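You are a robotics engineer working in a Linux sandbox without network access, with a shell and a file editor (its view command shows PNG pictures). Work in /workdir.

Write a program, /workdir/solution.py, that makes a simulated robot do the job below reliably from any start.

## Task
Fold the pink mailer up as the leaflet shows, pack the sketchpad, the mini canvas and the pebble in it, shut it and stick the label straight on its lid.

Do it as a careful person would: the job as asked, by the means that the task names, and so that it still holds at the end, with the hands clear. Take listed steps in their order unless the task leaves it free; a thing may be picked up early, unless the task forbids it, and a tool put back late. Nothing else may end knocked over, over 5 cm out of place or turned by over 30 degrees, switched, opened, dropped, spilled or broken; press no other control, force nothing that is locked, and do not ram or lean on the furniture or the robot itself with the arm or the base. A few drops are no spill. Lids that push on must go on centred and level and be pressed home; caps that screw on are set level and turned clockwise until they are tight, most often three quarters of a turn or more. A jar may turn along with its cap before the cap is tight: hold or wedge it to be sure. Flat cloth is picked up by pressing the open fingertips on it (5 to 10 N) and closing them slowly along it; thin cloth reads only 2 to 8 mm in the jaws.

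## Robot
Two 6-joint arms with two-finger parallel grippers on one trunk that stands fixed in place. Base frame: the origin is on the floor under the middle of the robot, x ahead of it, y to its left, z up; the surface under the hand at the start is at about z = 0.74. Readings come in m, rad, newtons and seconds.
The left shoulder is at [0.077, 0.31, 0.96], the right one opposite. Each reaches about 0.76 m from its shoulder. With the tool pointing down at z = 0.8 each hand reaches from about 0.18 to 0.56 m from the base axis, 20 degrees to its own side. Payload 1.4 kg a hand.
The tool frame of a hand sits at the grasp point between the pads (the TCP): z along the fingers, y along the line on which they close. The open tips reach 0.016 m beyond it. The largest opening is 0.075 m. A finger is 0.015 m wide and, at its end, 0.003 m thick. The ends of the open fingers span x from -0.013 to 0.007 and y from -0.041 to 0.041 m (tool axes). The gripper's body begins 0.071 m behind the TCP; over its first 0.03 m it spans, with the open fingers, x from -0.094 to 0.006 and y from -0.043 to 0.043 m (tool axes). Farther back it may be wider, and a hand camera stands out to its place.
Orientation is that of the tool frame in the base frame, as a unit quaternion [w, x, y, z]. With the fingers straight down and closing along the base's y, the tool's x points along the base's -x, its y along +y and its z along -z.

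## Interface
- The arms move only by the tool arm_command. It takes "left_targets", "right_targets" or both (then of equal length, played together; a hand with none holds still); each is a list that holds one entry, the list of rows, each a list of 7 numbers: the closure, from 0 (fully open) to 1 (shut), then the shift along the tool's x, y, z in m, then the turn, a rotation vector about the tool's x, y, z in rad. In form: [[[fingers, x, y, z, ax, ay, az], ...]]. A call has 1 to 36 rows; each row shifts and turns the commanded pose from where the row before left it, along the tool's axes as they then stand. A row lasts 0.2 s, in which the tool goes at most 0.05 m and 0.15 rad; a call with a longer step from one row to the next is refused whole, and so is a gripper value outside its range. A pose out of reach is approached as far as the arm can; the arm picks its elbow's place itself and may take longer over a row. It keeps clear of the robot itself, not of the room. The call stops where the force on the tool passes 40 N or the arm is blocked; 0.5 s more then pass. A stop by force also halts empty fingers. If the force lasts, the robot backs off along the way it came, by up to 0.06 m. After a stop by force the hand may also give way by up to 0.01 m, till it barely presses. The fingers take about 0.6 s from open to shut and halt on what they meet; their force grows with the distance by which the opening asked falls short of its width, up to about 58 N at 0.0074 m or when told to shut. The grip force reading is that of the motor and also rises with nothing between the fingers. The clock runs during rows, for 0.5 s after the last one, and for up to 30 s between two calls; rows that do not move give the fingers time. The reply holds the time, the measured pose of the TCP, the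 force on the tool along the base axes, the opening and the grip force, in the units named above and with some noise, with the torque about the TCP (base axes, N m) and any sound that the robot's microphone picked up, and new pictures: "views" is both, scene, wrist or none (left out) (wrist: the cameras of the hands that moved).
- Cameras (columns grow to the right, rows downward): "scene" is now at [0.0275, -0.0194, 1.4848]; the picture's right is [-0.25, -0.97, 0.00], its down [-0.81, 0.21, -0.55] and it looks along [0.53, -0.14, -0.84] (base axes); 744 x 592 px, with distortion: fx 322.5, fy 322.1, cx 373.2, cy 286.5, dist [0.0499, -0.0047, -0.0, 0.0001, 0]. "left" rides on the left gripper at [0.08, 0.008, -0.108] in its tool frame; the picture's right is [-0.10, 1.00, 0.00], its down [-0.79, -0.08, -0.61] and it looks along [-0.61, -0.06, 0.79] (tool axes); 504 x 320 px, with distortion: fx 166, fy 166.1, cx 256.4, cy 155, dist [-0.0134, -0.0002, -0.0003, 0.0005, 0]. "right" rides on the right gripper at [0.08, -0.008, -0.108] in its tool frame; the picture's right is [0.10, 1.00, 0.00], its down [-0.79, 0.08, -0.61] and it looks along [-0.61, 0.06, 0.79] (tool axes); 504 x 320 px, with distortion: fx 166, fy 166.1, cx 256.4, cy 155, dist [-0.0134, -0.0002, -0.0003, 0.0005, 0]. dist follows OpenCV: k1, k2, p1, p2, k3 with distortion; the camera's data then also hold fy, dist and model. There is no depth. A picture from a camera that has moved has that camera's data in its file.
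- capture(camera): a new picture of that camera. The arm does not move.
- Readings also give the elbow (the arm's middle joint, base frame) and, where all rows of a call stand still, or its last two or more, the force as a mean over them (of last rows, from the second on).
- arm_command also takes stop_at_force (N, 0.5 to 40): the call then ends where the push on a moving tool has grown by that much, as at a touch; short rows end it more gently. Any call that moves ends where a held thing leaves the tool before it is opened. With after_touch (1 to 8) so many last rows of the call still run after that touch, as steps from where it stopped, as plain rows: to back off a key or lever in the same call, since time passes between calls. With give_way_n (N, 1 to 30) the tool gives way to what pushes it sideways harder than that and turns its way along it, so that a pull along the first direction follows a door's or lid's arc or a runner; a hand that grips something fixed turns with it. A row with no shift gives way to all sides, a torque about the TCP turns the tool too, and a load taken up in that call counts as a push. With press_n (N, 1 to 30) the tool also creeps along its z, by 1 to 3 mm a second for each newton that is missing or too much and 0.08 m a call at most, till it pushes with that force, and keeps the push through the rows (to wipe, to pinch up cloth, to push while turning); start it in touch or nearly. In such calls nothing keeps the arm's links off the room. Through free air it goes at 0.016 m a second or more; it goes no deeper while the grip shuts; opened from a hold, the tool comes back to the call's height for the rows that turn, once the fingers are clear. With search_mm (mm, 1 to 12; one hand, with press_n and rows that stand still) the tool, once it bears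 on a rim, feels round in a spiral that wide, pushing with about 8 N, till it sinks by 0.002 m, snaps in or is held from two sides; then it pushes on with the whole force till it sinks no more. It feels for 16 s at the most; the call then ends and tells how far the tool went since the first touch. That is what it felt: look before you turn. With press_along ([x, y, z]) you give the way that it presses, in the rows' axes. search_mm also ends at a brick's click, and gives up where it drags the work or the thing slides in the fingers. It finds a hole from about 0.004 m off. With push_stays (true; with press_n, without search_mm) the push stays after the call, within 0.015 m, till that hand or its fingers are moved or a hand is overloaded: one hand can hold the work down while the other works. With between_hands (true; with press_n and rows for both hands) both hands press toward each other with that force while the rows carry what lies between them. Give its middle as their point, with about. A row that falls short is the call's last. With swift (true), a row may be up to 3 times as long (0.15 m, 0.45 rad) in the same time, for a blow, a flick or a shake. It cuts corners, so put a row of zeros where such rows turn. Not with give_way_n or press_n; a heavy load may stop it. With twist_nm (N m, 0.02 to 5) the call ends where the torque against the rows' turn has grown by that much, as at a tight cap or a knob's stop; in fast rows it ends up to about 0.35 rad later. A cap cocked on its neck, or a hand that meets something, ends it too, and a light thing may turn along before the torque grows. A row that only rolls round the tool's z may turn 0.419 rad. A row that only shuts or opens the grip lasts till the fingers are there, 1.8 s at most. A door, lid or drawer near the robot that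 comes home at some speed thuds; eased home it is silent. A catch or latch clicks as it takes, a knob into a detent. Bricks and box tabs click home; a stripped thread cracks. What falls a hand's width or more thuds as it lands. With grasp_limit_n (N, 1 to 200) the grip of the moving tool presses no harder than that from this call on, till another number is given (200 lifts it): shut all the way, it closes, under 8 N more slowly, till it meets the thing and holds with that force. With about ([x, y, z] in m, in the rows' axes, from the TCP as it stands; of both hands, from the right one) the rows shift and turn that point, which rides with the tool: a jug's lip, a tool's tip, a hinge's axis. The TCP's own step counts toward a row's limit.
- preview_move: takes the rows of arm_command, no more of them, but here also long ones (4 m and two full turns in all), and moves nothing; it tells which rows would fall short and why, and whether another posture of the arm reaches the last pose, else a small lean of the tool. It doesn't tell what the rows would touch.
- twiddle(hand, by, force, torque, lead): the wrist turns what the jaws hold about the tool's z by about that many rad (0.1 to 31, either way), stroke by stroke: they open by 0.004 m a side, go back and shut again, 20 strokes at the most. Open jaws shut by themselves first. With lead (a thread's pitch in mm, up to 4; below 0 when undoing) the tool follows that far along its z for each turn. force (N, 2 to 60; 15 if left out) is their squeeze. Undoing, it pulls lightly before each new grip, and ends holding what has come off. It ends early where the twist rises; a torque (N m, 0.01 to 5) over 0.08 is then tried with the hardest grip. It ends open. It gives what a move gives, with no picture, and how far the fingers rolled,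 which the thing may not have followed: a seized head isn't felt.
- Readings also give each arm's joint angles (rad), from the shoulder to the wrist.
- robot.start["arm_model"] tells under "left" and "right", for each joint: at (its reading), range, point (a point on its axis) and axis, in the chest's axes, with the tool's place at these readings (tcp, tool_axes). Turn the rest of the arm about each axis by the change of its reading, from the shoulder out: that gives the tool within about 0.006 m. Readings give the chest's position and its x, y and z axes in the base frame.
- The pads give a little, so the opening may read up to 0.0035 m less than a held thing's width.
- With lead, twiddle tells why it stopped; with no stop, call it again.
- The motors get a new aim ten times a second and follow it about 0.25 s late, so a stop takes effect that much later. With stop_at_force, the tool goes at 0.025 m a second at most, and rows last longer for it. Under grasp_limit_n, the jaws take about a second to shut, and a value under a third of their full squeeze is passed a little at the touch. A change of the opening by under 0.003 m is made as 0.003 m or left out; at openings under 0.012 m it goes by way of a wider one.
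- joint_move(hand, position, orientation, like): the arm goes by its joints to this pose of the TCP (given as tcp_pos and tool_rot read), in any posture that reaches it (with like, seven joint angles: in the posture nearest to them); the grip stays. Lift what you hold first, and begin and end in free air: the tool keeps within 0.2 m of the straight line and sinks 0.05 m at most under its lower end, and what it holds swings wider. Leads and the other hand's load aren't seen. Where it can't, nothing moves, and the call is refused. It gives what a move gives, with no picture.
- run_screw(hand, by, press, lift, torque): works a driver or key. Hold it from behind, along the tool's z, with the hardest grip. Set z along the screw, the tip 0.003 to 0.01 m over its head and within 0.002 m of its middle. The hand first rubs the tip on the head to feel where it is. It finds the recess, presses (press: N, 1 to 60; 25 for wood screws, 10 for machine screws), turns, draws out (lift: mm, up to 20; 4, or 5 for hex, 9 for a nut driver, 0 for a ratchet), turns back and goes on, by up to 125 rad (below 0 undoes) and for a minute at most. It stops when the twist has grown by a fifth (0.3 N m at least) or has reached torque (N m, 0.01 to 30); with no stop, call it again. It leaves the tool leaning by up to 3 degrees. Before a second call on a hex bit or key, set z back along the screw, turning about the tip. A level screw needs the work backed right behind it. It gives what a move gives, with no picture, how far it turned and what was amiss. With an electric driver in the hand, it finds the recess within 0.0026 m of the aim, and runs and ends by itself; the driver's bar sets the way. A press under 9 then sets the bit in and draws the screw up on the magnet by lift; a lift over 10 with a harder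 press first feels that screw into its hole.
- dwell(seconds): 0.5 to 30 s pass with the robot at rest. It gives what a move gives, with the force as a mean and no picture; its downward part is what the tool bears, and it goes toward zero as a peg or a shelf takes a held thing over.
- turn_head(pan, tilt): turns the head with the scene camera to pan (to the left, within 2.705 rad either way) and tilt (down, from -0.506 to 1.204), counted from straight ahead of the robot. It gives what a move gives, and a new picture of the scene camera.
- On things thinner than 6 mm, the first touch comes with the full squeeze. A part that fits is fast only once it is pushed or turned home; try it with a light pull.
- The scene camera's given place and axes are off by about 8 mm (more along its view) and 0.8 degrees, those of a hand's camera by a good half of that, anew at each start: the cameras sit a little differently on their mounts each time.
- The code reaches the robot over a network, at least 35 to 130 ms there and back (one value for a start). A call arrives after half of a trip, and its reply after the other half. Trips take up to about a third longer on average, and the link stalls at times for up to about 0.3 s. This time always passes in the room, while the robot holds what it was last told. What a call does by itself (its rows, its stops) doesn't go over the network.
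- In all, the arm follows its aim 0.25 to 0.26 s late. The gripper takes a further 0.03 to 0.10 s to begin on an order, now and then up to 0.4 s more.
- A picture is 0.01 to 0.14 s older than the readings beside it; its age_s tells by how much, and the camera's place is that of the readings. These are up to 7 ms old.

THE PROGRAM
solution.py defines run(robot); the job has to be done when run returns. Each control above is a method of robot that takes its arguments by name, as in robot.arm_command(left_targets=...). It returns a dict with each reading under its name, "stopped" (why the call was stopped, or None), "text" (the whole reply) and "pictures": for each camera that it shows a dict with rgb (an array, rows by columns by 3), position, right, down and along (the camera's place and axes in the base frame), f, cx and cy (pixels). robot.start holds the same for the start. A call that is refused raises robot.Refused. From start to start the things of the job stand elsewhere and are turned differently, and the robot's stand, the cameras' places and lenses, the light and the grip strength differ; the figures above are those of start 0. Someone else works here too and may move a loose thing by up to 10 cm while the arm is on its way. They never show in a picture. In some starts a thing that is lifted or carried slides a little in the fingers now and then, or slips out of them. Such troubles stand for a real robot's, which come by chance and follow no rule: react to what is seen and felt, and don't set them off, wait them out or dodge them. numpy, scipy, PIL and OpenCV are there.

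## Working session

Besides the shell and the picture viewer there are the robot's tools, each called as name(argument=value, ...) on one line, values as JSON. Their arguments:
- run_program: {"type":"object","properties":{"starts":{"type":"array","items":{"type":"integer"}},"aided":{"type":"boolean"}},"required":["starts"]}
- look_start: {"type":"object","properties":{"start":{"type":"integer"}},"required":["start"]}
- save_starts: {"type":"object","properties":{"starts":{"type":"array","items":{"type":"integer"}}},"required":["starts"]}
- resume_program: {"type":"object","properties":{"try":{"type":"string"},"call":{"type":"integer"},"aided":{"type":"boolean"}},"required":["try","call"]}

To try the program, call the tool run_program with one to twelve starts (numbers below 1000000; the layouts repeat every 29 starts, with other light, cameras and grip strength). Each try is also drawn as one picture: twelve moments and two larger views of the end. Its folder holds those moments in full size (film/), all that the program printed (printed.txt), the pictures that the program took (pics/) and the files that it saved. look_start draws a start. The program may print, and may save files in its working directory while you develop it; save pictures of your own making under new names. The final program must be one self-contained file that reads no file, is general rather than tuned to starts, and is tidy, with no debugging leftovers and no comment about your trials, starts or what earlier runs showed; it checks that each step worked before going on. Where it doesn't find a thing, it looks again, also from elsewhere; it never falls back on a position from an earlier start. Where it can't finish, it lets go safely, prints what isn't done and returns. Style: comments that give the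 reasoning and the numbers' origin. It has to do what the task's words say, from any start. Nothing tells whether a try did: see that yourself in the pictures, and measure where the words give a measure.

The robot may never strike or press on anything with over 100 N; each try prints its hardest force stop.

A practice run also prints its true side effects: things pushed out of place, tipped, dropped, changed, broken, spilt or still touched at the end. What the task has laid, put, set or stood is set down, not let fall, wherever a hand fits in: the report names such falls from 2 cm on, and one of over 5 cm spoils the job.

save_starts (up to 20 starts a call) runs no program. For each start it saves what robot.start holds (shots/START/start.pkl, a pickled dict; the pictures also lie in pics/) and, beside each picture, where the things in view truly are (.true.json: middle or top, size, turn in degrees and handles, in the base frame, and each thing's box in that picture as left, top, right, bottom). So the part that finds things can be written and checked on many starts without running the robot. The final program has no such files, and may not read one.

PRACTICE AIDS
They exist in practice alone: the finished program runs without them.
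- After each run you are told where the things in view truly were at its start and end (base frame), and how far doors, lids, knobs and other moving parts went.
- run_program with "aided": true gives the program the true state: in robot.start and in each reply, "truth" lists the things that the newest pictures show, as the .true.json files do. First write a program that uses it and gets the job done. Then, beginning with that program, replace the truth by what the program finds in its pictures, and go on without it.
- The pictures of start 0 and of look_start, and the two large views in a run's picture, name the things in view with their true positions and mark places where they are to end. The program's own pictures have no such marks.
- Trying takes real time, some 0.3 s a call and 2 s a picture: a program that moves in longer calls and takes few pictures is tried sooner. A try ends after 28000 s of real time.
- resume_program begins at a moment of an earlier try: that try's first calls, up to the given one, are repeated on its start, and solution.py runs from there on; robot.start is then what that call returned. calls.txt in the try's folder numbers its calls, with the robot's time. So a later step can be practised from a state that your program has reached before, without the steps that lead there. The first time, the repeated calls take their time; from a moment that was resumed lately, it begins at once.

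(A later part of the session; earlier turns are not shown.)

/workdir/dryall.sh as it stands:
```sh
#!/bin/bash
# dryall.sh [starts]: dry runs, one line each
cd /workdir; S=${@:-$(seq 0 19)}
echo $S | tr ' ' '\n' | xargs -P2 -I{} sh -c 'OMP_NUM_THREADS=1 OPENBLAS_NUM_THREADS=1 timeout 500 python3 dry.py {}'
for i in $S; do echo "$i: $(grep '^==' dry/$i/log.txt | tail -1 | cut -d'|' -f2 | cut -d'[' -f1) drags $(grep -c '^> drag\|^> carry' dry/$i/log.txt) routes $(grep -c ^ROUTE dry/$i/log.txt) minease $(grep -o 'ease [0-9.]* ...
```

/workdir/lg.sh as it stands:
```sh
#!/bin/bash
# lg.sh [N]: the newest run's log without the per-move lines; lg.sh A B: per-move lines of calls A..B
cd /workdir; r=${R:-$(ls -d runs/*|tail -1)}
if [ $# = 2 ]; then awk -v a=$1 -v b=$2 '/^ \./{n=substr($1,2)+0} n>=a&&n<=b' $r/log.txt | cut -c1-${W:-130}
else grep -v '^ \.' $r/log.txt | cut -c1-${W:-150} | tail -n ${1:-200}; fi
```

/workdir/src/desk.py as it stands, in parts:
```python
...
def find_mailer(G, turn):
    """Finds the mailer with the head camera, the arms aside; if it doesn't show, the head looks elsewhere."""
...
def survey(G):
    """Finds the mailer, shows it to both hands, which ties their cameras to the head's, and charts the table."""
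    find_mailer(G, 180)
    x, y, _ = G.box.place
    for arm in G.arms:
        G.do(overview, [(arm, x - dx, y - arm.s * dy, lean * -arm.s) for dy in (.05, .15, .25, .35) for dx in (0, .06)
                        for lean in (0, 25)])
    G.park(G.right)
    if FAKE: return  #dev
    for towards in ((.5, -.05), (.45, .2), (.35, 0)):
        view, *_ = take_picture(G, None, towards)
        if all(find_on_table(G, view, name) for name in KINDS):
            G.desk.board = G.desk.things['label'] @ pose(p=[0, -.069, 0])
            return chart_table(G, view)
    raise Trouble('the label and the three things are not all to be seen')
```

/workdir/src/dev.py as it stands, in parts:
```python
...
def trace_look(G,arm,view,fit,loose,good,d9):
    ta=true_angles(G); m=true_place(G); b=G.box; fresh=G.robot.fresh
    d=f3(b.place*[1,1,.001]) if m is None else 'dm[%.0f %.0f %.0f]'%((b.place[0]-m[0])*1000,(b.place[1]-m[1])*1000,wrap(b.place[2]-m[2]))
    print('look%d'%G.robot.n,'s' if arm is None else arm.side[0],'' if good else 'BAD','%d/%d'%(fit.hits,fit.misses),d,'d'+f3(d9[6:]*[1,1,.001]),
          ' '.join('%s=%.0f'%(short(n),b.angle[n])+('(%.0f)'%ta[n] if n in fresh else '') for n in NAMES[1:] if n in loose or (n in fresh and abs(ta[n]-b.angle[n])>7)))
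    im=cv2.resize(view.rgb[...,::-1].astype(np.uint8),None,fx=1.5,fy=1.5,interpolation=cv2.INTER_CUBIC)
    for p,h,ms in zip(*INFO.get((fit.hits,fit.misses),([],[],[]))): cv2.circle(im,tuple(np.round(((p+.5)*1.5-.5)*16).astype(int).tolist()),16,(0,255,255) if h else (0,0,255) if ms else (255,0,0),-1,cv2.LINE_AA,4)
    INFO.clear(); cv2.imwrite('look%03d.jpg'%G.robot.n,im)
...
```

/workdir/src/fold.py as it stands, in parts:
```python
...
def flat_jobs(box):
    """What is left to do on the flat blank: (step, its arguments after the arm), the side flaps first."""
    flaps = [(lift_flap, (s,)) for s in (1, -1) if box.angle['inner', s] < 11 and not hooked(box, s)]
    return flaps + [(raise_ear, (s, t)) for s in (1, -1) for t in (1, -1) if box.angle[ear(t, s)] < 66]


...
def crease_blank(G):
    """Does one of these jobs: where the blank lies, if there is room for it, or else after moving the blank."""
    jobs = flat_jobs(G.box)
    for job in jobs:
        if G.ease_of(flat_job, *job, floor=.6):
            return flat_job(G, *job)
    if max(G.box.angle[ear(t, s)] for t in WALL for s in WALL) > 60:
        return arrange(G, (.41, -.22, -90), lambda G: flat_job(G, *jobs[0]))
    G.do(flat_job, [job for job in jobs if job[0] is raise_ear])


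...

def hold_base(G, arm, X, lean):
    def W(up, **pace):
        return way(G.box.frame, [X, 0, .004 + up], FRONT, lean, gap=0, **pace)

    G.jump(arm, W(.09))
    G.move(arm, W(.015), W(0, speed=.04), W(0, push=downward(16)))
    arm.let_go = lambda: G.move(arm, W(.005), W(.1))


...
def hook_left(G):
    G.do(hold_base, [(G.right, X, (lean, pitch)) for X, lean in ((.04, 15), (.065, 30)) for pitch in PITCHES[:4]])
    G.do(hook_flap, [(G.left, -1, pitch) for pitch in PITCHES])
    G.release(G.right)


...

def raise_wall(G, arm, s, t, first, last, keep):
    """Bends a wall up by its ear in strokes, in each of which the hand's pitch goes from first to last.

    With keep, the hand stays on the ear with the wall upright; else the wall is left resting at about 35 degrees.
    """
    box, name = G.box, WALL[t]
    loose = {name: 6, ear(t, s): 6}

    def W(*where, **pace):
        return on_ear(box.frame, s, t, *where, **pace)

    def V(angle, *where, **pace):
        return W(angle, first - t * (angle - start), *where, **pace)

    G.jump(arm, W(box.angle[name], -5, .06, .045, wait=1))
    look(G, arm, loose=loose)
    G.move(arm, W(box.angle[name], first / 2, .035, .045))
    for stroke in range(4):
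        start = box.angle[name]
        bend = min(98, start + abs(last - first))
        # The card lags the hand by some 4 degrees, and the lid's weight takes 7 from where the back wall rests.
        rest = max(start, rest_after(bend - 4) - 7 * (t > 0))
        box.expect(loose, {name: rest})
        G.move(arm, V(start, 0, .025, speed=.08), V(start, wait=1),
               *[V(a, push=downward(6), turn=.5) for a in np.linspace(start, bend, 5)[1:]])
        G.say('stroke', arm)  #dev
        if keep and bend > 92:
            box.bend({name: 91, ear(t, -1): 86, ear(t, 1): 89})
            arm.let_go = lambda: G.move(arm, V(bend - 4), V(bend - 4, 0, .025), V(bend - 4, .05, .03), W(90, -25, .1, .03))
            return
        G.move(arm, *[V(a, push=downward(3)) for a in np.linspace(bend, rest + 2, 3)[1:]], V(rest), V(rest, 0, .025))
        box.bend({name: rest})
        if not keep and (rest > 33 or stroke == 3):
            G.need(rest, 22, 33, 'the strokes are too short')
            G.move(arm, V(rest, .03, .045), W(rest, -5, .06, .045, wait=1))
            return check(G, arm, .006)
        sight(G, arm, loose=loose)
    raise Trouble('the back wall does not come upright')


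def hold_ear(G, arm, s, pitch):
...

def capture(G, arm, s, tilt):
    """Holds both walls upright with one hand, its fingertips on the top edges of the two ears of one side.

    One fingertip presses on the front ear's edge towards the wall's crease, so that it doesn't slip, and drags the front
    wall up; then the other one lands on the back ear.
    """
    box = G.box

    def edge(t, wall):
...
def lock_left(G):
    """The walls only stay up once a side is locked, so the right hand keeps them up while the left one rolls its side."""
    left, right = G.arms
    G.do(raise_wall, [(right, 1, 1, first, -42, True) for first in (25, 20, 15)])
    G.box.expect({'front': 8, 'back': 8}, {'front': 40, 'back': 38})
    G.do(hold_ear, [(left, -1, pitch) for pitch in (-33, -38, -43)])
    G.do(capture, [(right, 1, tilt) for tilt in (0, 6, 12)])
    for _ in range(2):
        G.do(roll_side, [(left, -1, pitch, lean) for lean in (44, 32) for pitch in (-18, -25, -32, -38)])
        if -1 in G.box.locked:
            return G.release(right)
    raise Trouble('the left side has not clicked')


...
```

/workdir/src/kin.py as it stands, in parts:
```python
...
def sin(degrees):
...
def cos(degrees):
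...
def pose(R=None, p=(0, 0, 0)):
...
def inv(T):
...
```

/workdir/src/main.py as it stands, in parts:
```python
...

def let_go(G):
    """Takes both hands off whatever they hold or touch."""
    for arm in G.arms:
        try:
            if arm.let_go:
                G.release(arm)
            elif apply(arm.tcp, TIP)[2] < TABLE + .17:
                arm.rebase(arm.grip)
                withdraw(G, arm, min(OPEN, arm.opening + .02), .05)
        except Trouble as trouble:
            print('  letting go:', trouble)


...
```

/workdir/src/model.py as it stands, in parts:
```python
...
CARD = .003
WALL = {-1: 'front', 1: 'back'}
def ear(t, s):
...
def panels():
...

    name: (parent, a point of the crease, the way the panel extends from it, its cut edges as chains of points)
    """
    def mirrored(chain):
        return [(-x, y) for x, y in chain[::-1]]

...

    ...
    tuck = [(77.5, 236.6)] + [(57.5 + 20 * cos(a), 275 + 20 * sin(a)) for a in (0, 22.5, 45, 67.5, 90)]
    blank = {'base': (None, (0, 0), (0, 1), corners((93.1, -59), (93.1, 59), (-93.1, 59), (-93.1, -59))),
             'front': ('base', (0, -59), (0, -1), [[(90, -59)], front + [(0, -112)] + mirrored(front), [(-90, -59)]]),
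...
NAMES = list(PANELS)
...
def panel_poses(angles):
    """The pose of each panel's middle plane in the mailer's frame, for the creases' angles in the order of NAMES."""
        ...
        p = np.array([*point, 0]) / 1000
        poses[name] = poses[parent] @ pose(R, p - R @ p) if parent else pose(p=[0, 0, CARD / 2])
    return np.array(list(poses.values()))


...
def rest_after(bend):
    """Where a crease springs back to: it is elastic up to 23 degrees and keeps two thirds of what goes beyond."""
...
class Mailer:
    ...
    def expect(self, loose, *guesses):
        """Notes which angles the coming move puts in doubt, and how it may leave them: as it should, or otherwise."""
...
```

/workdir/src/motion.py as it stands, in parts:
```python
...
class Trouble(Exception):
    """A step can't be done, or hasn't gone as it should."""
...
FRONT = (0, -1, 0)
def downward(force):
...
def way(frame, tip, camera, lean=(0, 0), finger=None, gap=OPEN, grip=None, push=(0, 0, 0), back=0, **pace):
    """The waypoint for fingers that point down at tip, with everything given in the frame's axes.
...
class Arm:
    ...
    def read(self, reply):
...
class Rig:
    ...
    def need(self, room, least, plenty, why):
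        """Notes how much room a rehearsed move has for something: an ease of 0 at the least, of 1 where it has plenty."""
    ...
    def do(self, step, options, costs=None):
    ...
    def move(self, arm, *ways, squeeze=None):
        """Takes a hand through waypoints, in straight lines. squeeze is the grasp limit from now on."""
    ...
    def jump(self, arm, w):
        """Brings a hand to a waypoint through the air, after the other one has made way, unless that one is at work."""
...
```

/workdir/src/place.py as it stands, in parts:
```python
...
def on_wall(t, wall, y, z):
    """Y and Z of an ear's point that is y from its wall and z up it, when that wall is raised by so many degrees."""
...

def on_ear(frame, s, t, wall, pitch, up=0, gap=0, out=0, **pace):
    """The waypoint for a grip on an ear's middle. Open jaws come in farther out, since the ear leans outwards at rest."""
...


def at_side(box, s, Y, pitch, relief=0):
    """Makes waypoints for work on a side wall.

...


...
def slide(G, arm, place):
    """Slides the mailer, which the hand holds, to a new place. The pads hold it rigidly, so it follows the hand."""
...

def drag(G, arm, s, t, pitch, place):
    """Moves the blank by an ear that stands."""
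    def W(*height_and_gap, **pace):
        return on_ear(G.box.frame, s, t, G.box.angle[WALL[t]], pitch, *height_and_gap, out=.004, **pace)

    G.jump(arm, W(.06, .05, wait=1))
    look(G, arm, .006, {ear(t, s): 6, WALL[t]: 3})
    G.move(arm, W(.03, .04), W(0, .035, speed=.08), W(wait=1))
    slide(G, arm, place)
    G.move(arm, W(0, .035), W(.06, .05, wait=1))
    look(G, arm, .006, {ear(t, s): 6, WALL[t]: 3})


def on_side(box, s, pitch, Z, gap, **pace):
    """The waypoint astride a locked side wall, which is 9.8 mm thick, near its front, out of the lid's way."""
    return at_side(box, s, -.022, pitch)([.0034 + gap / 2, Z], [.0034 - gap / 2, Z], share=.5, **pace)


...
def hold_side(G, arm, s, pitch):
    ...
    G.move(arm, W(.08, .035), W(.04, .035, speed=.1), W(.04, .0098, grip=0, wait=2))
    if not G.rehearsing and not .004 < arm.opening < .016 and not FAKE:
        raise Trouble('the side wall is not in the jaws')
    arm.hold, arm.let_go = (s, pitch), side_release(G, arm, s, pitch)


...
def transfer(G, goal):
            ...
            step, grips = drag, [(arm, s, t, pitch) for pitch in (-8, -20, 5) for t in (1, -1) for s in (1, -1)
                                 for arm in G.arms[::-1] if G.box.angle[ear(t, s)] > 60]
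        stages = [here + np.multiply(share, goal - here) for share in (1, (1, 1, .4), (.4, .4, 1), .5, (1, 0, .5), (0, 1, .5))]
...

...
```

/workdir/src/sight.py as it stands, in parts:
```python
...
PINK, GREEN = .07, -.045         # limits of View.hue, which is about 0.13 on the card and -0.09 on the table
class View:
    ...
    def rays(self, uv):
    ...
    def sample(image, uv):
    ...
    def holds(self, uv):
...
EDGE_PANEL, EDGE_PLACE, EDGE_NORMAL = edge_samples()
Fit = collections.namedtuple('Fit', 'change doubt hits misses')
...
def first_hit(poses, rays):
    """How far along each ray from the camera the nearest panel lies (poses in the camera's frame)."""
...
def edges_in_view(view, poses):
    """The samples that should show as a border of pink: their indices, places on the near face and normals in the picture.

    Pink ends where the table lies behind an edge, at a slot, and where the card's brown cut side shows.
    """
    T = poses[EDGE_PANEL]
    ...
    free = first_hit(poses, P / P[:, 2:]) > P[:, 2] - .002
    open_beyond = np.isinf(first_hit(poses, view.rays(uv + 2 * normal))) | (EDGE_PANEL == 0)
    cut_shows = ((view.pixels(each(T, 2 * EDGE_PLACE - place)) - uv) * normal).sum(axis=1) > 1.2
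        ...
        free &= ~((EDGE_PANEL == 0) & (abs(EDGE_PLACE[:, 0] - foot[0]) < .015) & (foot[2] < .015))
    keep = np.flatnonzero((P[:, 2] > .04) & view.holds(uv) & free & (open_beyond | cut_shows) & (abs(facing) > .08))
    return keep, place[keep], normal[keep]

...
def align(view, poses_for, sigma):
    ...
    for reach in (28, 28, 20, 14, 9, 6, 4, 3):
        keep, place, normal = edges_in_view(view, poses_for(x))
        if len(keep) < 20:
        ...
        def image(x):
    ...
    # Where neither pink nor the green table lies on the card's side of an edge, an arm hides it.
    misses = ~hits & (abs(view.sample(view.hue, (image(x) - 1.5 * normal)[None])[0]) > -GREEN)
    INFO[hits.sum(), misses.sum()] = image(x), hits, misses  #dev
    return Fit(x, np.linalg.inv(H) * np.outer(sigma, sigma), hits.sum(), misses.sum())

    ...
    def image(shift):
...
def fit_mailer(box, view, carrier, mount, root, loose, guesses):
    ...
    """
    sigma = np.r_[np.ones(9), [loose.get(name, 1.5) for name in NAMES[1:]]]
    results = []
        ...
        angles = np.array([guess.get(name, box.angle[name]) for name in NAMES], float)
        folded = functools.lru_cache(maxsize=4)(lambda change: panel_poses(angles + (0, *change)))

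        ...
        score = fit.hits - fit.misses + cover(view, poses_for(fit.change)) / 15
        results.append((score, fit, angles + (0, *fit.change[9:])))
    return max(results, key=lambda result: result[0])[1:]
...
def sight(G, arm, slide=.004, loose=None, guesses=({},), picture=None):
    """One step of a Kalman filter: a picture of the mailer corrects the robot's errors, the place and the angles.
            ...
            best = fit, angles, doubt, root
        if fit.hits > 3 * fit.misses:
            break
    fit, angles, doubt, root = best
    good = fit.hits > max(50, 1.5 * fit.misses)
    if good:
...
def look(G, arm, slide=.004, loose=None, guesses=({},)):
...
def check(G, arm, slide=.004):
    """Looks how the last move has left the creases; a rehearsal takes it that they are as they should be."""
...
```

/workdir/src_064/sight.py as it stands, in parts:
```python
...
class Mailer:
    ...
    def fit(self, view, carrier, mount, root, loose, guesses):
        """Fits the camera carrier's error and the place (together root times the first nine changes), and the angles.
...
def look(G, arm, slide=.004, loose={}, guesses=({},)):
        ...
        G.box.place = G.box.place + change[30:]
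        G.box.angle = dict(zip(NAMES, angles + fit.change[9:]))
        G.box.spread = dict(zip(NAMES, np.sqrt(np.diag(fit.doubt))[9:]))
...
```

View /workdir/m1.png

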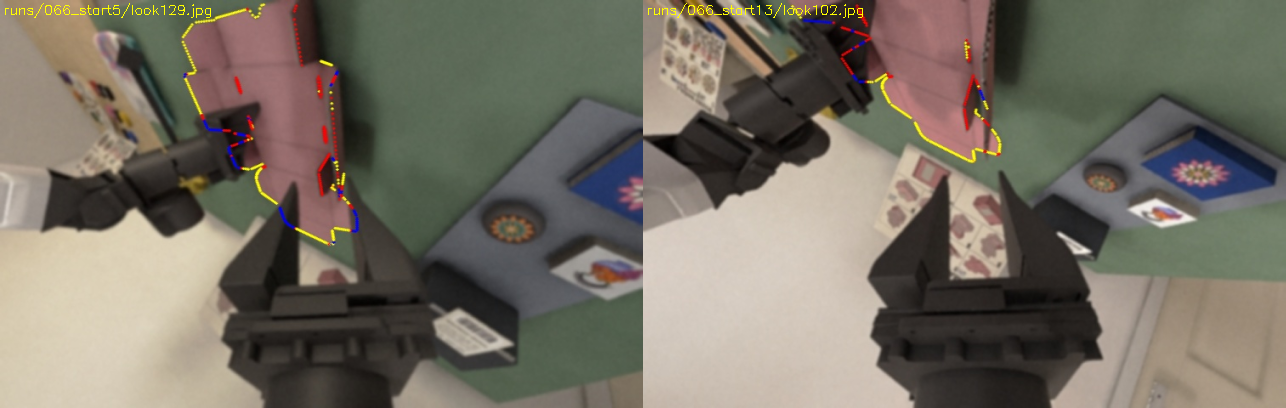

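```bash
cd /workdir && python3 - <<'E'
def sub(f,*pairs):
    s=open(f).read()
    for a,b in zip(pairs[::2],pairs[1::2]):
        assert a in s,(f,a); s=s.replace(a,b)
    open(f,'w').write(s)
open('ed.py','w').write('''def sub(f,*pairs):
    f='/workdir/src/%s.py'%f; s=open(f).read()
    for a,b in zip(pairs[::2],pairs[1::2]):
        assert a in s,(f,a); s=s.replace(a,b)
    open(f,'w').write(s)
def cut(f,a,b,new):
    f='/workdir/src/%s.py'%f; s=open(f).read(); i=s.index(a); j=s.index(b,i) if b else len(s)
    open(f,'w').write(s[:i]+new+s[j:])
''')
from ed import *
sub('model',"'base': (None, (0, 0), (0, 1),","'base': (None, (0, 59), (0, -1),",
 "poses[name] = poses[parent] @ pose(R, p - R @ p) if parent else pose(p=[0, 0, CARD / 2])","poses[name] = poses.get(parent, pose(p=[0, 0, CARD / 2])) @ pose(R, p - R @ p)",
 """its cut edges as chains of points)
""","""its cut edges as chains of points)
    The base has an angle too: the lid's weight rocks it up about its back crease when the back wall is part way up.
""")
sub('sight',"[loose.get(name, 1.5) for name in NAMES[1:]]]","[loose.get(name, .1 if name == 'base' else 1.5) for name in NAMES]]",
 "panel_poses(angles + (0, *change))","panel_poses(angles + change)","angles + (0, *fit.change[9:])","angles + fit.change[9:]",
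 """indices, places on the near face and normals in the picture.

    Pink ends where the table lies behind an edge, at a slot, and where the card's brown cut side shows.""","""indices, places on the near face and normals in the picture.

    Pink ends where the table lies behind an edge and, less surely, at a slot and where the card's brown cut side shows.
    Also returns which samples are of the first kind.""",
 "open_beyond = np.isinf(first_hit(poses, view.rays(uv + 2 * normal))) | (EDGE_PANEL == 0)","outline = np.isinf(first_hit(poses, view.rays(uv + 2 * normal)))",
 "    keep = np.flatnonzero((P[:, 2] > .04) & view.holds(uv) & free & (open_beyond | cut_shows) & (abs(facing) > .08))\n    return keep, place[keep], normal[keep]",
 "    keep = np.flatnonzero((P[:, 2] > .04) & view.holds(uv) & free & (outline | cut_shows | (EDGE_PANEL == 0)) & (abs(facing) > .08))\n    return keep, place[keep], normal[keep], outline[keep]",
 "keep, place, normal = edges_in_view","keep, place, normal, outline = edges_in_view",
 """    misses = ~hits & (abs(view.sample(view.hue, (image(x) - 1.5 * normal)[None])[0]) > -GREEN)
    INFO[hits.sum(), misses.sum()] = image(x), hits, misses  #dev
    return Fit(x, np.linalg.inv(H) * np.outer(sigma, sigma), hits.sum(), misses.sum())""",
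 """    hue = view.sample(view.hue, (image(x) - 1.5 * normal)[None])[0]
    misses = (~hits & ((hue > PINK) | (hue < GREEN))) * np.where(outline, 1, .3)
    INFO[hits.sum(), misses.sum()] = image(x), hits, misses  #dev
    return Fit(x, np.linalg.inv(H) * np.outer(sigma, sigma), hits.sum(), misses.sum())""",
 "if fit.hits > 3 * fit.misses:","if fit.hits > 4 * fit.misses:","good = fit.hits > max(50, 1.5 * fit.misses)","good = fit.hits > max(50, 2 * fit.misses)")
sub('dev',"for n in NAMES[1:] if n in loose","for n in NAMES if n in loose")
cut('place',"def on_ear(","def at_side(",'''def on_ear(box, s, t, wall, pitch, up=0, opened=False, **pace):
    """The waypoint for a grip on an ear's middle. Open jaws straddle the ear where it leans at rest."""
    Y, Z = on_wall(t, wall, .036, .036)
    X = .0905 + opened * cos(box.angle[ear(t, s)]) * np.interp(wall, (0, 90), (.046, .034))
    return way(box.frame, [s * X, Y + up * sin(pitch), Z + up * cos(pitch)], FRONT, (0, pitch),
               gap=opened * np.interp(wall, (0, 90), (.05, .032)), **pace)


def confirm_grip(G, arm, what, least=.0006, most=.005):
    if not G.rehearsing and not least < arm.opening < most and not FAKE:
        raise Trouble(what + ' is not in the jaws')


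''')
cut('place',"def drag(","def on_side(",'''def drag(G, arm, s, t, pitch, place):
    """Moves the blank by an ear that stands."""
    box, loose = G.box, {ear(t, s): 6, WALL[t]: 3}

    def W(*height_and_jaws, **pace):
        return on_ear(box, s, t, box.angle[WALL[t]] - t * box.angle['base'], pitch, *height_and_jaws, **pace)

    G.jump(arm, W(.06, True, wait=1))
    look(G, arm, .006, loose)
    G.move(arm, W(.03, True), W(0, True, speed=.08), W(wait=1))
    confirm_grip(G, arm, 'the ear')
    slide(G, arm, place)
    G.move(arm, W(0, True), W(.06, True, wait=1))
    look(G, arm, .006, loose)


''')
sub('place',"""    if not G.rehearsing and not .004 < arm.opening < .016 and not FAKE:
        raise Trouble('the side wall is not in the jaws')
""","""    confirm_grip(G, arm, 'the side wall', .004, .016)
""","if G.box.angle[ear(t, s)] > 60]","if G.box.angle[ear(t, s)] > 55 and (t > 0 or G.box.angle['base'] < 5)]")
sub('fold',"""    flaps = [(lift_flap""","""    if max(box.angle['front'], box.angle['back']) > 12:
        return []
    flaps = [(lift_flap""","box.angle[ear(t, s)] < 66]","box.angle[ear(t, s)] < 62]","for s in WALL) > 60:","for s in WALL) > 55:",
 "def hold_base(G, arm, X, lean):","def hold_base(G, arm, X, Y, lean):","[X, 0, .004 + up]","[X, Y, .004 + up]",
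 "    G.move(arm, W(.015), W(0, speed=.04), W(0, push=downward(16)))\n","    G.move(arm, W(.015 + .09 * sin(G.box.angle['base'])), W(0, speed=.04), W(0, push=downward(16)))\n    G.box.bend({'base': 0})\n",
 "[(G.right, X, (lean, pitch))","[(G.right, X, 0, (lean, pitch))")
cut('fold',"def raise_wall(","def capture(",'''def raise_wall(G, arm, s, t, first, last, keep):
    """Bends a wall up by its ear in strokes, in each of which the hand's pitch goes from first to last.

    With keep, the hand stays on the ear with the wall upright; else the wall is left resting at about 35 degrees.
    """
    box, name, W = G.box, WALL[t], functools.partial(on_ear, G.box, s, t)
    loose = {name: 6, ear(t, s): 6}

    def V(angle, *height_and_jaws, **pace):
        return W(angle, first - t * (angle - start), *height_and_jaws, **pace)

    G.jump(arm, W(box.angle[name], -5, .06, True, wait=1))
    look(G, arm, loose=loose)
    G.move(arm, W(box.angle[name], first / 2, .035, True))
    for stroke in range(5):
        start = box.angle[name]
        bend = min(98, start + abs(last - first))
        # The card lags the hand by some 4 degrees, and the lid's weight takes 4 from where the back wall rests.
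        rest = max(start, rest_after(bend - 4) - 4 * (t > 0))
        box.expect(loose, {name: rest})
        G.move(arm, V(start, 0, True, speed=.08), V(start, wait=1))
        confirm_grip(G, arm, 'the ear')
        G.move(arm, *[V(a, push=downward(6), turn=.5) for a in np.linspace(start, bend, 5)[1:]])
        G.say('stroke', arm)  #dev
        if keep and bend > 92:
            box.bend({name: 91})
            arm.let_go = lambda: G.move(arm, V(bend - 4), V(bend - 4, 0, True), V(bend - 4, .05, True), W(90, -25, .1, True))
            return
        G.move(arm, *[V(a, push=downward(3)) for a in np.linspace(bend, rest + 2, 3)[1:]], V(rest), V(rest, 0, True))
        box.bend({name: rest})
        if not keep and (rest > 33 or stroke == 3):
            G.need(rest, 22, 33, 'the strokes are too short')
            G.move(arm, V(rest, .03, True), W(rest, -5, .06, True, wait=1))
            return check(G, arm, .006)
        sight(G, arm, loose=loose)
    raise Trouble('the back wall does not come upright')


def hold_ear(G, arm, s, pitch):
    """Takes the upright back wall over by its other ear."""
    def W(wall, *height_and_jaws, **pace):
        return on_ear(G.box, s, 1, wall, pitch + 90 - wall, *height_and_jaws, **pace)

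    G.jump(arm, W(90, .07, True, wait=1))
    look(G, arm, loose={'front': 3, 'back': 3, ear(1, s): 5, ear(1, -s): 10, ('outer', s): 4, 'lid': 3})
    G.move(arm, W(90, .03, True), W(90, 0, True, speed=.08), W(90, wait=1))
    confirm_grip(G, arm, 'the ear')
    G.move(arm, W(95, push=downward(12)))
    arm.let_go = lambda: G.move(arm, W(91), W(91, 0, True), W(91, .09, True))


''')
cut('fold',"    G.do(raise_wall, [(right, 1, 1, first","    G.do(hold_ear",'''    G.do(hold_base, [(left, -.015, -.025, (-12, pitch)) for pitch in (-27, -33)])
    G.do(raise_wall, [(right, 1, 1, first, -42, True) for first in (25, 20, 15)])
''')
cut('main',"    let_go(G)\n    find_mailer","    x, y, _","""    let_go(G)
    box = G.box
    if not box.locked and box.angle['front'] > 12:
        # Walls that no hand holds any more have fallen back, and the blank may have rocked onto its lid.
        front = min(box.angle['front'], 42)
        box.expect({**box.loose, 'front': 8, 'back': 8, 'base': 5},
                   *[{**guess, 'front': front, 'back': back, 'base': base}
                     for back, base in ((40, 0), (35, 35), (20, 20), (0, 0)) for guess in box.guesses])
    box.bend(box.guesses[0])
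    find_mailer(G, 60)
""")
sub('main',"x, y, _ = G.box.place","x, y, _ = box.place")
E
./mk.py && ./dryall.sh 7 13 && grep -v '^ \.' dry/13/log.txt | tail -22 | cut -c1-110
```

```text
built 1961
7:  call 129 t 353 real 3  drags 2 routes 1 minease 0.83 the trunk  | done;
13:  call 149 t 393 real 11  drags 5 routes 1 minease 0.47 out of reach  | done;
> drag R 1 1 -8 (0.42 -0.21 -90) ease 0.88 the card meets things 
> crease_top L -1 -30 26 ease 0.94 out of reach 
== raising the front wall | call 80 t 210 real 4 [419 -211 -90]
> bring_there (0.405 -0.29 -71) ease 0.83 the trunk 
> drag R 1 1 -8 (0.405 -0.29 -71) 
> raise_wall R 1 -1 -35 25 0 
== locking the left side | call 95 t 246 real 5 [408 -291 -71]
> bring_there (0.4 -0.24 -110) ease 0.64 out of reach 
> drag R 1 1 -8 (0.4 -0.24 -110) 
> hold_base L -0.015 -0.025 (-12 -33) 
> raise_wall R 1 1 15 -42 1 ease 0.91 a joint ends 
> hold_ear L -1 -38 
> capture R 1 0 
> roll_side L -1 -38 44 ease 0.47 out of reach 
== locking the right side | call 131 t 343 real 11 [400 -242 -110]
> hold_there -32 (0.42 -0.18 -90) 
ROUTE right 131 -14 mm 3
> hook_flap R 1 -16 
> crease_top R 1 -8 32 
> roll_side R 1 -22 44 
== None | call 149 t 393 real 11 [426 -179 -89]
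done
```

```bash
cd /workdir && python3 - <<'E'
from ed import *
sub('fold',"if keep and bend > 92:\n            box.bend({name: 91})","if keep and bend > 88:\n            G.need(bend, 85, 96, 'the strokes are too short')\n            box.bend({name: bend - 4})",
"    G.move(arm, W(90, .03, True), W(90, 0, True, speed=.08), W(90, wait=1))\n","    wall = G.box.angle['back']\n    G.move(arm, W(wall, .03, True), W(wall, 0, True, speed=.08), W(wall, wait=1))\n",
"    G.move(arm, W(95, push=downward(12)))\n","    G.move(arm, W(95, push=downward(12)))\n    G.box.bend({'back': 91})\n",
"    G.box.expect({'front': 8, 'back': 8}, {'front': 40, 'back': 38})\n","")
E
./mk.py && ./dryall.sh 13 16
```

```text
built 1961
13:  call 149 t 393 real 11  drags 5 routes 1 minease 0.47 out of reach  | done;
16:  call 140 t 370 real 16  drags 4 routes 1 minease 0.49 the card meets things  | done;Traceback (most recent call last):
  File "<stdin>", line 2, in <module>
  File "/workdir/ed.py", line 4, in sub
    assert a in s,(f,a); s=s.replace(a,b)
           ^^^^^^
AssertionError: ('/workdir/src/fold.py', "    G.box.expect({'front': 8, 'back': 8}, {'front': 40, 'back': 38})\n")
```

run_program(starts=[7,4,13,16], aided=true)

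```text
start 7: the program ran to its end; ended at 566 s after 242 calls; force stops 0; side effects: none; picture: runs/067_start7/film.png
truly, at the start (base frame, m): pink mailer middle [0.429, -0.146, 0.741], turned -77.0 degrees; sketchpad middle [0.447, 0.382, 0.754], turned -40.0 degrees; pink mailer inside top [0.433, -0.145, 0.743], turned -77.0 degrees; mini canvas middle [0.537, 0.363, 0.754], turned -124.0 degrees; pebble middle [0.487, 0.3, 0.755], turned 52.0 degrees; label middle [0.614, 0.251, 0.821], turned -128.0 degrees; pink mailer left front ear middle [0.316, -0.053, 0.741], turned to -0.0 degrees (shut 90.0, open 0.0); pink mailer left wall top middle [0.394, 0.01, 0.741], turned to 0.0 degrees (shut 90.0, open 0.0); pink mailer left inner wall middle [0.386, 0.043, 0.741], turned to 0.0 degrees (shut 90.0, open 0.0); pink mailer left outer wall middle [0.401, -0.024, 0.741], turned to -0.0 degrees (shut 90.0, open 0.0); pink mailer front wall middle [0.341, -0.166, 0.741], turned to 0.0 degrees (shut 90.0, open 0.0); pink mailer left back ear middle [0.49, -0.013, 0.741], turned to 0.0 degrees (shut 90.0, open 0.0); pink mailer back wall middle [0.518, -0.126, 0.741], turned to -0.0 degrees (shut 90.0, open 0.0); pink mailer right front ear middle [0.368, -0.279, 0.741], turned to -0.0 degrees (shut 90.0, open 0.0); pink mailer left lid wing middle [0.581, -0.003, 0.741], turned to 0.0 degrees (shut 90.0, open 0.0); pink mailer right outer wall middle [0.457, -0.268, 0.741], turned to -0.0 degrees (shut 90.0, open 0.0)
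truly, at the end (base frame, m): pink mailer middle [0.39, -0.142, 0.741], turned -120.0 degrees; sketchpad middle [0.447, 0.382, 0.754], turned -40.0 degrees; pink mailer inside top [0.393, -0.144, 0.743], turned -120.0 degrees; mini canvas middle [0.537, 0.363, 0.754], turned -124.0 degrees; pebble middle [0.487, 0.3, 0.755], turned 52.0 degrees; label middle [0.614, 0.251, 0.821], turned -128.0 degrees; pink mailer right back ear middle [0.397, -0.258, 0.781], turned to 73.4 degrees (shut 90.0, open 0.0); pink mailer right lid wing middle [0.466, -0.306, 0.824], turned to -0.8 degrees (shut 90.0, open 0.0); pink mailer right front ear middle [0.279, -0.196, 0.778], turned to 62.2 degrees (shut 90.0, open 0.0); pink mailer right inner wall middle [0.295, -0.309, 0.751], turned to 18.4 degrees (shut 90.0, open 0.0); pink mailer right outer wall middle [0.328, -0.25, 0.742], turned to 0.1 degrees (shut 90.0, open 0.0); pink mailer right wall top middle [0.311, -0.281, 0.742], turned to -0.3 degrees (shut 90.0, open 0.0); pink mailer lid middle [0.517, -0.215, 0.824], turned to -0.0 degrees (shut 90.0, open 0.0); pink mailer back wall middle [0.461, -0.182, 0.763], turned to 43.3 degrees (shut 90.0, open 0.0); pink mailer tuck flap middle [0.571, -0.245, 0.883], turned to 0.1 degrees (shut 90.0, open 0.0); pink mailer front wall middle [0.317, -0.1, 0.76], turned to 36.0 degrees (shut 90.0, open 0.0)
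truly, parts that move: pink mailer left front ear turns from 90 (shut) to 0 (open) degrees: -0 at the start, -0 to 138.4 on the way, 69.4 at the end; pink mailer left wall top turns from 90 (shut) to 0 (open) degrees: 0 at the start, -0.4 to 103.7 on the way, 51.6 at the end; pink mailer left inner wall turns from 90 (shut) to 0 (open) degrees: 0 at the start, 0 to 46.9 on the way, 12.3 at the end; pink mailer left outer wall turns from 90 (shut) to 0 (open) degrees: -0 at the start, -0.1 to 40.6 on the way, 14.9 at the end; pink mailer front wall turns from 90 (shut) to 0 (open) degrees: 0 at the start, -0.1 to 81.6 on the way, 36 at the end; pink mailer left back ear turns from 90 (shut) to 0 (open) degrees: 0 at the start, 0 to 145.3 on the way, 71.1 at the end; pink mailer back wall turns from 90 (shut) to 0 (open) degrees: -0 at the start, -0.3 to 92.3 on the way, 43.3 at the end; pink mailer right front ear turns from 90 (shut) to 0 (open) degrees: -0 at the start, -0 to 142.2 on the way, 62.2 at the end

start 4: the program ran to its end; ended at 628 s after 329 calls; force stops 1, the hardest at 40 N; side effects: none; picture: runs/067_start4/film.png
truly, at the start (base frame, m): pink mailer middle [0.463, -0.244, 0.741], turned -112.0 degrees; sketchpad middle [0.675, 0.225, 0.754], turned -151.0 degrees; pink mailer inside top [0.466, -0.245, 0.743], turned -112.0 degrees; mini canvas middle [0.626, 0.148, 0.754], turned 125.0 degrees; pebble middle [0.584, 0.216, 0.755], turned -59.0 degrees; label middle [0.494, 0.114, 0.821], turned 121.0 degrees; pink mailer front wall middle [0.379, -0.21, 0.741], turned to 0.0 degrees (shut 90.0, open 0.0); pink mailer left front ear middle [0.424, -0.103, 0.741], turned to -0.0 degrees (shut 90.0, open 0.0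); pink mailer right front ear middle [0.336, -0.318, 0.741], turned to -0.0 degrees (shut 90.0, open 0.0); label feeder middle [0.459, 0.093, 0.783], turned 121.0 degrees; pink mailer left outer wall middle [0.51, -0.128, 0.741], turned to -0.0 degrees (shut 90.0, open 0.0); pink mailer left wall top middle [0.523, -0.096, 0.741], turned to 0.0 degrees (shut 90.0, open 0.0); pink mailer left inner wall middle [0.536, -0.064, 0.741], turned to 0.0 degrees (shut 90.0, open 0.0); pink mailer right outer wall middle [0.415, -0.36, 0.741], turned to -0.0 degrees (shut 90.0, open 0.0); pink mailer right wall top middle [0.402, -0.392, 0.741], turned to 0.0 degrees (shut 90.0, open 0.0); pink mailer back wall middle [0.546, -0.278, 0.741], turned to -0.0 degrees (shut 90.0, open 0.0)
truly, at the end (base frame, m): pink mailer middle [0.417, -0.239, 0.742], turned -94.0 degrees; sketchpad middle [0.675, 0.225, 0.754], turned -151.0 degrees; pink mailer inside top [0.421, -0.239, 0.743], turned -94.0 degrees; mini canvas middle [0.626, 0.148, 0.754], turned 125.0 degrees; pebble middle [0.584, 0.216, 0.755], turned -59.0 degrees; label middle [0.494, 0.114, 0.821], turned 121.0 degrees; pink mailer right front ear middle [0.343, -0.333, 0.779], turned to 69.6 degrees (shut 90.0, open 0.0); pink mailer right outer wall middle [0.41, -0.363, 0.742], turned to 0.0 degrees (shut 90.0, open 0.0); pink mailer right inner wall middle [0.405, -0.431, 0.751], turned to 18.4 degrees (shut 90.0, open 0.0); pink mailer right wall top middle [0.407, -0.398, 0.742], turned to -0.4 degrees (shut 90.0, open 0.0); pink mailer right back ear middle [0.5, -0.342, 0.767], turned to 72.8 degrees (shut 90.0, open 0.0); pink mailer front wall middle [0.334, -0.233, 0.76], turned to 37.0 degrees (shut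 90.0, open 0.0); pink mailer back wall middle [0.508, -0.244, 0.742], turned to -0.0 degrees (shut 90.0, open 0.0); pink mailer left front ear middle [0.355, -0.136, 0.779], turned to 69.5 degrees (shut 90.0, open 0.0); pink mailer right lid wing middle [0.591, -0.355, 0.742], turned to 0.4 degrees (shut 90.0, open 0.0); pink mailer left back ear middle [0.512, -0.146, 0.766], turned to 71.4 degrees (shut 90.0, open 0.0)
truly, parts that move: pink mailer front wall turns from 90 (shut) to 0 (open) degrees: 0 at the start, -0.6 to 81.2 on the way, 37 at the end; pink mailer left front ear turns from 90 (shut) to 0 (open) degrees: -0 at the start, -0 to 141.8 on the way, 69.5 at the end; pink mailer right front ear turns from 90 (shut) to 0 (open) degrees: -0 at the start, -0 to 144.2 on the way, 69.6 at the end; pink mailer left outer wall turns from 90 (shut) to 0 (open) degrees: -0 at the start, -0.2 to 81.5 on the way, 24.3 at the end; pink mailer left wall top turns from 90 (shut) to 0 (open) degrees: 0 at the start, -0.5 to 100.2 on the way, 48.4 at the end; pink mailer left inner wall turns from 90 (shut) to 0 (open) degrees: 0 at the start, -0.1 to 47.1 on the way, 12.1 at the end; pink mailer right outer wall turns from 90 (shut) to 0 (open) degrees: -0 at the start, -0.1 to 0.5 on the way, 0 at the end; pink mailer right wall top turns from 90 (shut) to 0 (open) degrees: 0 at the start, -0.4 to 2.7 on the way, -0.4 at the end

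start 13: the program ran to its end; ended at 650 s after 287 calls; force stops 0; side effects: none; picture: runs/067_start13/film.png
truly, at the start (base frame, m): pink mailer middle [0.394, -0.259, 0.741], turned -72.0 degrees; sketchpad middle [0.404, 0.048, 0.754], turned -7.0 degrees; pink mailer inside top [0.398, -0.258, 0.743], turned -72.0 degrees; mini canvas middle [0.489, 0.082, 0.754], turned -91.0 degrees; pebble middle [0.482, 0.002, 0.755], turned 85.0 degrees; label middle [0.616, 0.031, 0.821], turned -95.0 degrees; pink mailer front wall middle [0.309, -0.287, 0.741], turned to 0.0 degrees (shut 90.0, open 0.0); pink mailer left front ear middle [0.273, -0.177, 0.741], turned to -0.0 degrees (shut 90.0, open 0.0); pink mailer right front ear middle [0.346, -0.398, 0.741], turned to -0.0 degrees (shut 90.0, open 0.0); pink mailer left outer wall middle [0.355, -0.141, 0.741], turned to -0.0 degrees (shut 90.0, open 0.0); pink mailer right outer wall middle [0.433, -0.378, 0.741], turned to -0.0 degrees (shut 90.0, open 0.0); pink mailer back wall middle [0.48, -0.231, 0.741], turned to -0.0 degrees (shut 90.0, open 0.0); pink mailer left wall top middle [0.344, -0.107, 0.741], turned to 0.0 degrees (shut 90.0, open 0.0); pink mailer right wall top middle [0.444, -0.411, 0.741], turned to 0.0 degrees (shut 90.0, open 0.0); pink mailer left back ear middle [0.443, -0.121, 0.741], turned to 0.0 degrees (shut 90.0, open 0.0); pink mailer right back ear middle [0.515, -0.342, 0.741], turned to 0.0 degrees (shut 90.0, open 0.0)
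truly, at the end (base frame, m): pink mailer middle [0.383, -0.21, 0.741], turned -118.0 degrees; sketchpad middle [0.404, 0.048, 0.754], turned -7.0 degrees; pink mailer inside top [0.387, -0.212, 0.743], turned -118.0 degrees; mini canvas middle [0.489, 0.082, 0.754], turned -91.0 degrees; pebble middle [0.482, 0.002, 0.755], turned 85.0 degrees; label middle [0.616, 0.031, 0.821], turned -95.0 degrees; pink mailer right back ear middle [0.393, -0.325, 0.781], turned to 74.1 degrees (shut 90.0, open 0.0); pink mailer right lid wing middle [0.461, -0.371, 0.828], turned to -1.2 degrees (shut 90.0, open 0.0); pink mailer right front ear middle [0.273, -0.263, 0.778], turned to 71.4 degrees (shut 90.0, open 0.0); pink mailer right inner wall middle [0.293, -0.381, 0.751], turned to 17.7 degrees (shut 90.0, open 0.0); pink mailer right outer wall middle [0.325, -0.321, 0.742], turned to 0.2 degrees (shut 90.0, open 0.0); pink mailer right wall top middle [0.308, -0.352, 0.742], turned to -0.1 degrees (shut 90.0, open 0.0); pink mailer lid middle [0.51, -0.278, 0.827], turned to 0.1 degrees (shut 90.0, open 0.0); pink mailer back wall middle [0.455, -0.248, 0.764], turned to 45.4 degrees (shut 90.0, open 0.0); pink mailer tuck flap middle [0.563, -0.306, 0.888], turned to 0.0 degrees (shut 90.0, open 0.0); pink mailer front wall middle [0.307, -0.17, 0.757], turned to 29.7 degrees (shut 90.0, open 0.0)
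truly, parts that move: pink mailer front wall turns from 90 (shut) to 0 (open) degrees: 0 at the start, 0 to 69.5 on the way, 29.7 at the end; pink mailer left front ear turns from 90 (shut) to 0 (open) degrees: -0 at the start, -0 to 136.6 on the way, 70.6 at the end; pink mailer right front ear turns from 90 (shut) to 0 (open) degrees: -0 at the start, -0 to 143.5 on the way, 71.4 at the end; pink mailer left outer wall turns from 90 (shut) to 0 (open) degrees: -0 at the start, -0.4 to 43.4 on the way, 12.8 at the end; pink mailer right outer wall turns from 90 (shut) to 0 (open) degrees: -0 at the start, -0.1 to 0.8 on the way, 0.2 at the end; pink mailer back wall turns from 90 (shut) to 0 (open) degrees: -0 at the start, -0.6 to 92.3 on the way, 45.4 at the end; pink mailer left wall top turns from 90 (shut) to 0 (open) degrees: 0 at the start, -0.4 to 92.6 on the way, 46.5 at the end; pink mailer right wall top turns from 90 (shut) to 0 (open) degrees: 0 at the start, -0.6 to 2.7 on the way, -0.1 at the end

start 16: the program ran to its end; ended at 708 s after 308 calls; force stops 1, the hardest at 40 N; side effects: none; picture: runs/067_start16/film.png
truly, at the start (base frame, m): pink mailer middle [0.359, -0.223, 0.741], turned -56.0 degrees; sketchpad middle [0.542, 0.177, 0.754], turned -163.0 degrees; pink mailer inside top [0.362, -0.221, 0.743], turned -56.0 degrees; mini canvas middle [0.477, 0.113, 0.754], turned 113.0 degrees; pebble middle [0.451, 0.189, 0.755], turned -71.0 degrees; label middle [0.34, 0.109, 0.821], turned 109.0 degrees; pink mailer left outer wall middle [0.288, -0.12, 0.741], turned to -0.0 degrees (shut 90.0, open 0.0); pink mailer left wall top middle [0.269, -0.091, 0.741], turned to 0.0 degrees (shut 90.0,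 open 0.0); pink mailer left front ear middle [0.22, -0.178, 0.741], turned to -0.0 degrees (shut 90.0, open 0.0); pink mailer left inner wall middle [0.249, -0.063, 0.741], turned to 0.0 degrees (shut 90.0, open 0.0); pink mailer left back ear middle [0.367, -0.077, 0.741], turned to 0.0 degrees (shut 90.0, open 0.0); pink mailer front wall middle [0.284, -0.274, 0.741], turned to 0.0 degrees (shut 90.0, open 0.0); pink mailer back wall middle [0.434, -0.172, 0.741], turned to -0.0 degrees (shut 90.0, open 0.0); pink mailer left lid wing middle [0.448, -0.035, 0.741], turned to 0.0 degrees (shut 90.0, open 0.0); label feeder middle [0.302, 0.096, 0.783], turned 109.0 degrees; pink mailer lid middle [0.507, -0.122, 0.741], turned to -0.0 degrees (shut 90.0, open 0.0)
truly, at the end (base frame, m): pink mailer middle [0.414, -0.184, 0.741], turned -121.0 degrees; sketchpad middle [0.542, 0.177, 0.754], turned -163.0 degrees; pink mailer inside top [0.418, -0.186, 0.743], turned -121.0 degrees; mini canvas middle [0.477, 0.113, 0.754], turned 113.0 degrees; pebble middle [0.451, 0.189, 0.755], turned -71.0 degrees; label middle [0.34, 0.109, 0.821], turned 109.0 degrees; pink mailer right lid wing middle [0.482, -0.348, 0.829], turned to -0.3 degrees (shut 90.0, open 0.0); pink mailer right back ear middle [0.416, -0.299, 0.781], turned to 72.5 degrees (shut 90.0, open 0.0); pink mailer right front ear middle [0.312, -0.24, 0.78], turned to 64.1 degrees (shut 90.0, open 0.0); pink mailer right inner wall middle [0.314, -0.348, 0.752], turned to 18.8 degrees (shut 90.0, open 0.0); pink mailer right outer wall middle [0.349, -0.291, 0.742], turned to 0.3 degrees (shut 90.0, open 0.0); pink mailer right wall top middle [0.331, -0.32, 0.742], turned to -0.1 degrees (shut 90.0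, open 0.0); pink mailer lid middle [0.536, -0.258, 0.828], turned to 0.0 degrees (shut 90.0, open 0.0); pink mailer tuck flap middle [0.587, -0.289, 0.89], turned to -0.9 degrees (shut 90.0, open 0.0); pink mailer back wall middle [0.483, -0.226, 0.764], turned to 46.2 degrees (shut 90.0, open 0.0); pink mailer front wall middle [0.348, -0.143, 0.766], turned to 52.6 degrees (shut 90.0, open 0.0)
truly, parts that move: pink mailer left outer wall turns from 90 (shut) to 0 (open) degrees: -0 at the start, -0.2 to 42.7 on the way, 12.5 at the end; pink mailer left wall top turns from 90 (shut) to 0 (open) degrees: 0 at the start, -0.7 to 94.3 on the way, 46 at the end; pink mailer left front ear turns from 90 (shut) to 0 (open) degrees: -0 at the start, -0 to 125.4 on the way, 63.7 at the end; pink mailer left inner wall turns from 90 (shut) to 0 (open) degrees: 0 at the start, 0 to 46.2 on the way, 16.1 at the end; pink mailer left back ear turns from 90 (shut) to 0 (open) degrees: 0 at the start, 0 to 144.7 on the way, 75 at the end; pink mailer front wall turns from 90 (shut) to 0 (open) degrees: 0 at the start, -0.2 to 92.4 on the way, 52.6 at the end; pink mailer back wall turns from 90 (shut) to 0 (open) degrees: -0 at the start, -0.3 to 92.3 on the way, 46.2 at the end; pink mailer left lid wing turns from 90 (shut) to 0 (open) degrees: 0 at the start, -0.4 to 0.3 on the way, -0.4 at the end
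```

```bash
cd /workdir; for i in 7 13 16 4; do echo "--$i"; R=runs/067_start$i W=125 ./lg.sh 999 | awk '/== locking the left/{n++} n==1' | grep -v '^stroke\|^> drag' | awk '/== looking/{m++} m<2' | tail -n 14; done
```

```text
--7
look137 r  247/21 dm[1 5 1] d[-2 -2 1] back=-1(0) Rbe=74(73)
> hold_base L -0.015 -0.025 (-12 -27) 
> raise_wall R 1 1 20 -42 1 
look142 r  245/20 dm[0 5 1] d[-0 0 -0] back=-1(0) Rbe=73(73)
look148 r  146/59 dm[1 3 0] d[0 -3 -1] back=20(21) Rbe=74(73)
look153 r  159/43 dm[1 3 0] d[-1 -2 -1] back=33(33) Rbe=74(73)
> hold_ear L -1 -33 ease 0.91 the other arm 
locking the left side: out of reach
== looking round | call 157 t 355 real 485 [404 -123 -120]
  letting go: out of reach
look163 s  305/89 dm[-13 7 1] d[-16 19 -8] base=40 front=36(36) back=40 Rfe=75(62) Rbe=73(73)
> overview R 0.344 -0.261 -20 
look165 r  263/49 dm[-13 9 0] d[-0 1 -0] Rfe=75(62)
look166 r  265/47 dm[-13 9 0] d[0 0 0] base=40 front=37(36) back=39(40) Rfe=75(62) Rbe=73(73)
--13
> raise_wall R 1 1 15 -42 1 ease 0.82 a joint ends 
look167 r  243/18 dm[5 3 1] d[-0 0 0] back=-1(0) Rbe=74(74)
look173 r  158/49 dm[6 2 1] d[-0 -2 -1] back=16(17) Rbe=75(74)
look178 r  165/45 dm[7 2 1] d[-0 -2 -1] back=27(28) Rbe=75(74)
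look183 r  155/43 dm[6 3 1] d[-1 -1 -1] back=33(35) Rbe=74(74)
look188 r  152/38 dm[6 2 1] d[-1 -2 -1] back=38(39) Rbe=75(74)
> hold_ear L -1 -33 
look194 l BAD 122/103 dm[6 4 2] d[-3 -1 0] front=30 back=91(92) lid=1 Lbe=71(72) Lo=27 Rbe=75(88)
locking the left side: the mailer is not as it was thought to be
== looking round | call 194 t 417 real 571 [402 -215 -114]
look200 s  376/88 dm[1 3 1] d[0 1 -1] base=1 front=28(30) back=44(45) Rbe=73(74)
> overview R 0.345 -0.334 -20 
look202 r  289/37 dm[2 4 1] d[1 1 0] 
look203 r  292/42 dm[2 4 1] d[-0 0 -0] base=1 front=29(30) back=45(45) Rbe=74(74)
--16
look173 r  247/21 dm[7 2 1] d[4 6 -0] back=-1(0) Lbe=75(76)
> hold_base L -0.015 -0.025 (-12 -27) ease 0.65 other things 
> raise_wall R 1 1 25 -42 1 ease 0.99 the trunk 
look178 r  244/16 dm[7 2 1] d[-1 0 0] back=-1(0) Rbe=71(72)
look184 r  152/50 dm[7 2 0] d[-0 -3 -1] back=24(24) Rbe=73(72)
look189 r  158/32 dm[7 1 1] d[-1 -2 -1] back=37(37) Rbe=73(72)
> hold_ear L -1 -33 ease 0.84 other things 
locking the left side: out of reach
== looking round | call 193 t 434 real 588 [379 -154 -130]
  letting go: out of reach
look199 s  338/34 dm[-1 11 0] d[-63 32 3] base=39 front=37(35) back=39(41) Rfe=74(63) Rbe=72(72)
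> overview R 0.327 -0.278 -20 
look201 r  271/42 dm[-3 11 0] d[-1 0 0] Rfe=74(63)
look202 r  276/37 dm[-3 11 0] d[-0 0 0] base=40 front=35(35) back=40(41) Rfe=74(63) Rbe=72(72)
--4
> bring_there (0.36 -0.24 -92) ease 0.06 the table's edge 
look175 r  239/26 dm[-8 -1 -0] d[1 1 0] back=-1(-0) Rbe=71(72)
look180 r  244/25 dm[-8 -5 -0] d[2 3 -0] back=-1(0) Rbe=73(73)
look182 r  244/26 dm[-9 -3 -0] d[-1 2 0] back=-1(0) Rbe=73(73)
look187 r  236/27 dm[-8 -5 -1] d[1 -1 -0] back=-1(-0) Rbe=73(73)
look189 r  239/26 dm[-8 -6 -1] d[-0 -1 -0] back=-1(-0) Rbe=73(73)
look194 r  238/27 dm[-7 -5 -1] d[3 0 -0] back=-1(-0) Rbe=73(73)
> hold_base L -0.015 -0.025 (-12 -33) ease -0.32 out of reach SLACK
locking the left side: no room to raise wall: out of reach
== looking round | call 198 t 411 real 538 [420 -239 -93]
look202 s  369/10 dm[-9 -3 -1] d[14 3 -4] base=-0 front=38(37) back=-1(-0)
> overview R 0.369 -0.357 -20 
look204 r  367/21 dm[-9 -3 -1] d[0 0 -0] 
look205 r  373/15 dm[-10 -3 -1] d[-1 -0 0] base=1 front=37(37) back=0(-0)
```

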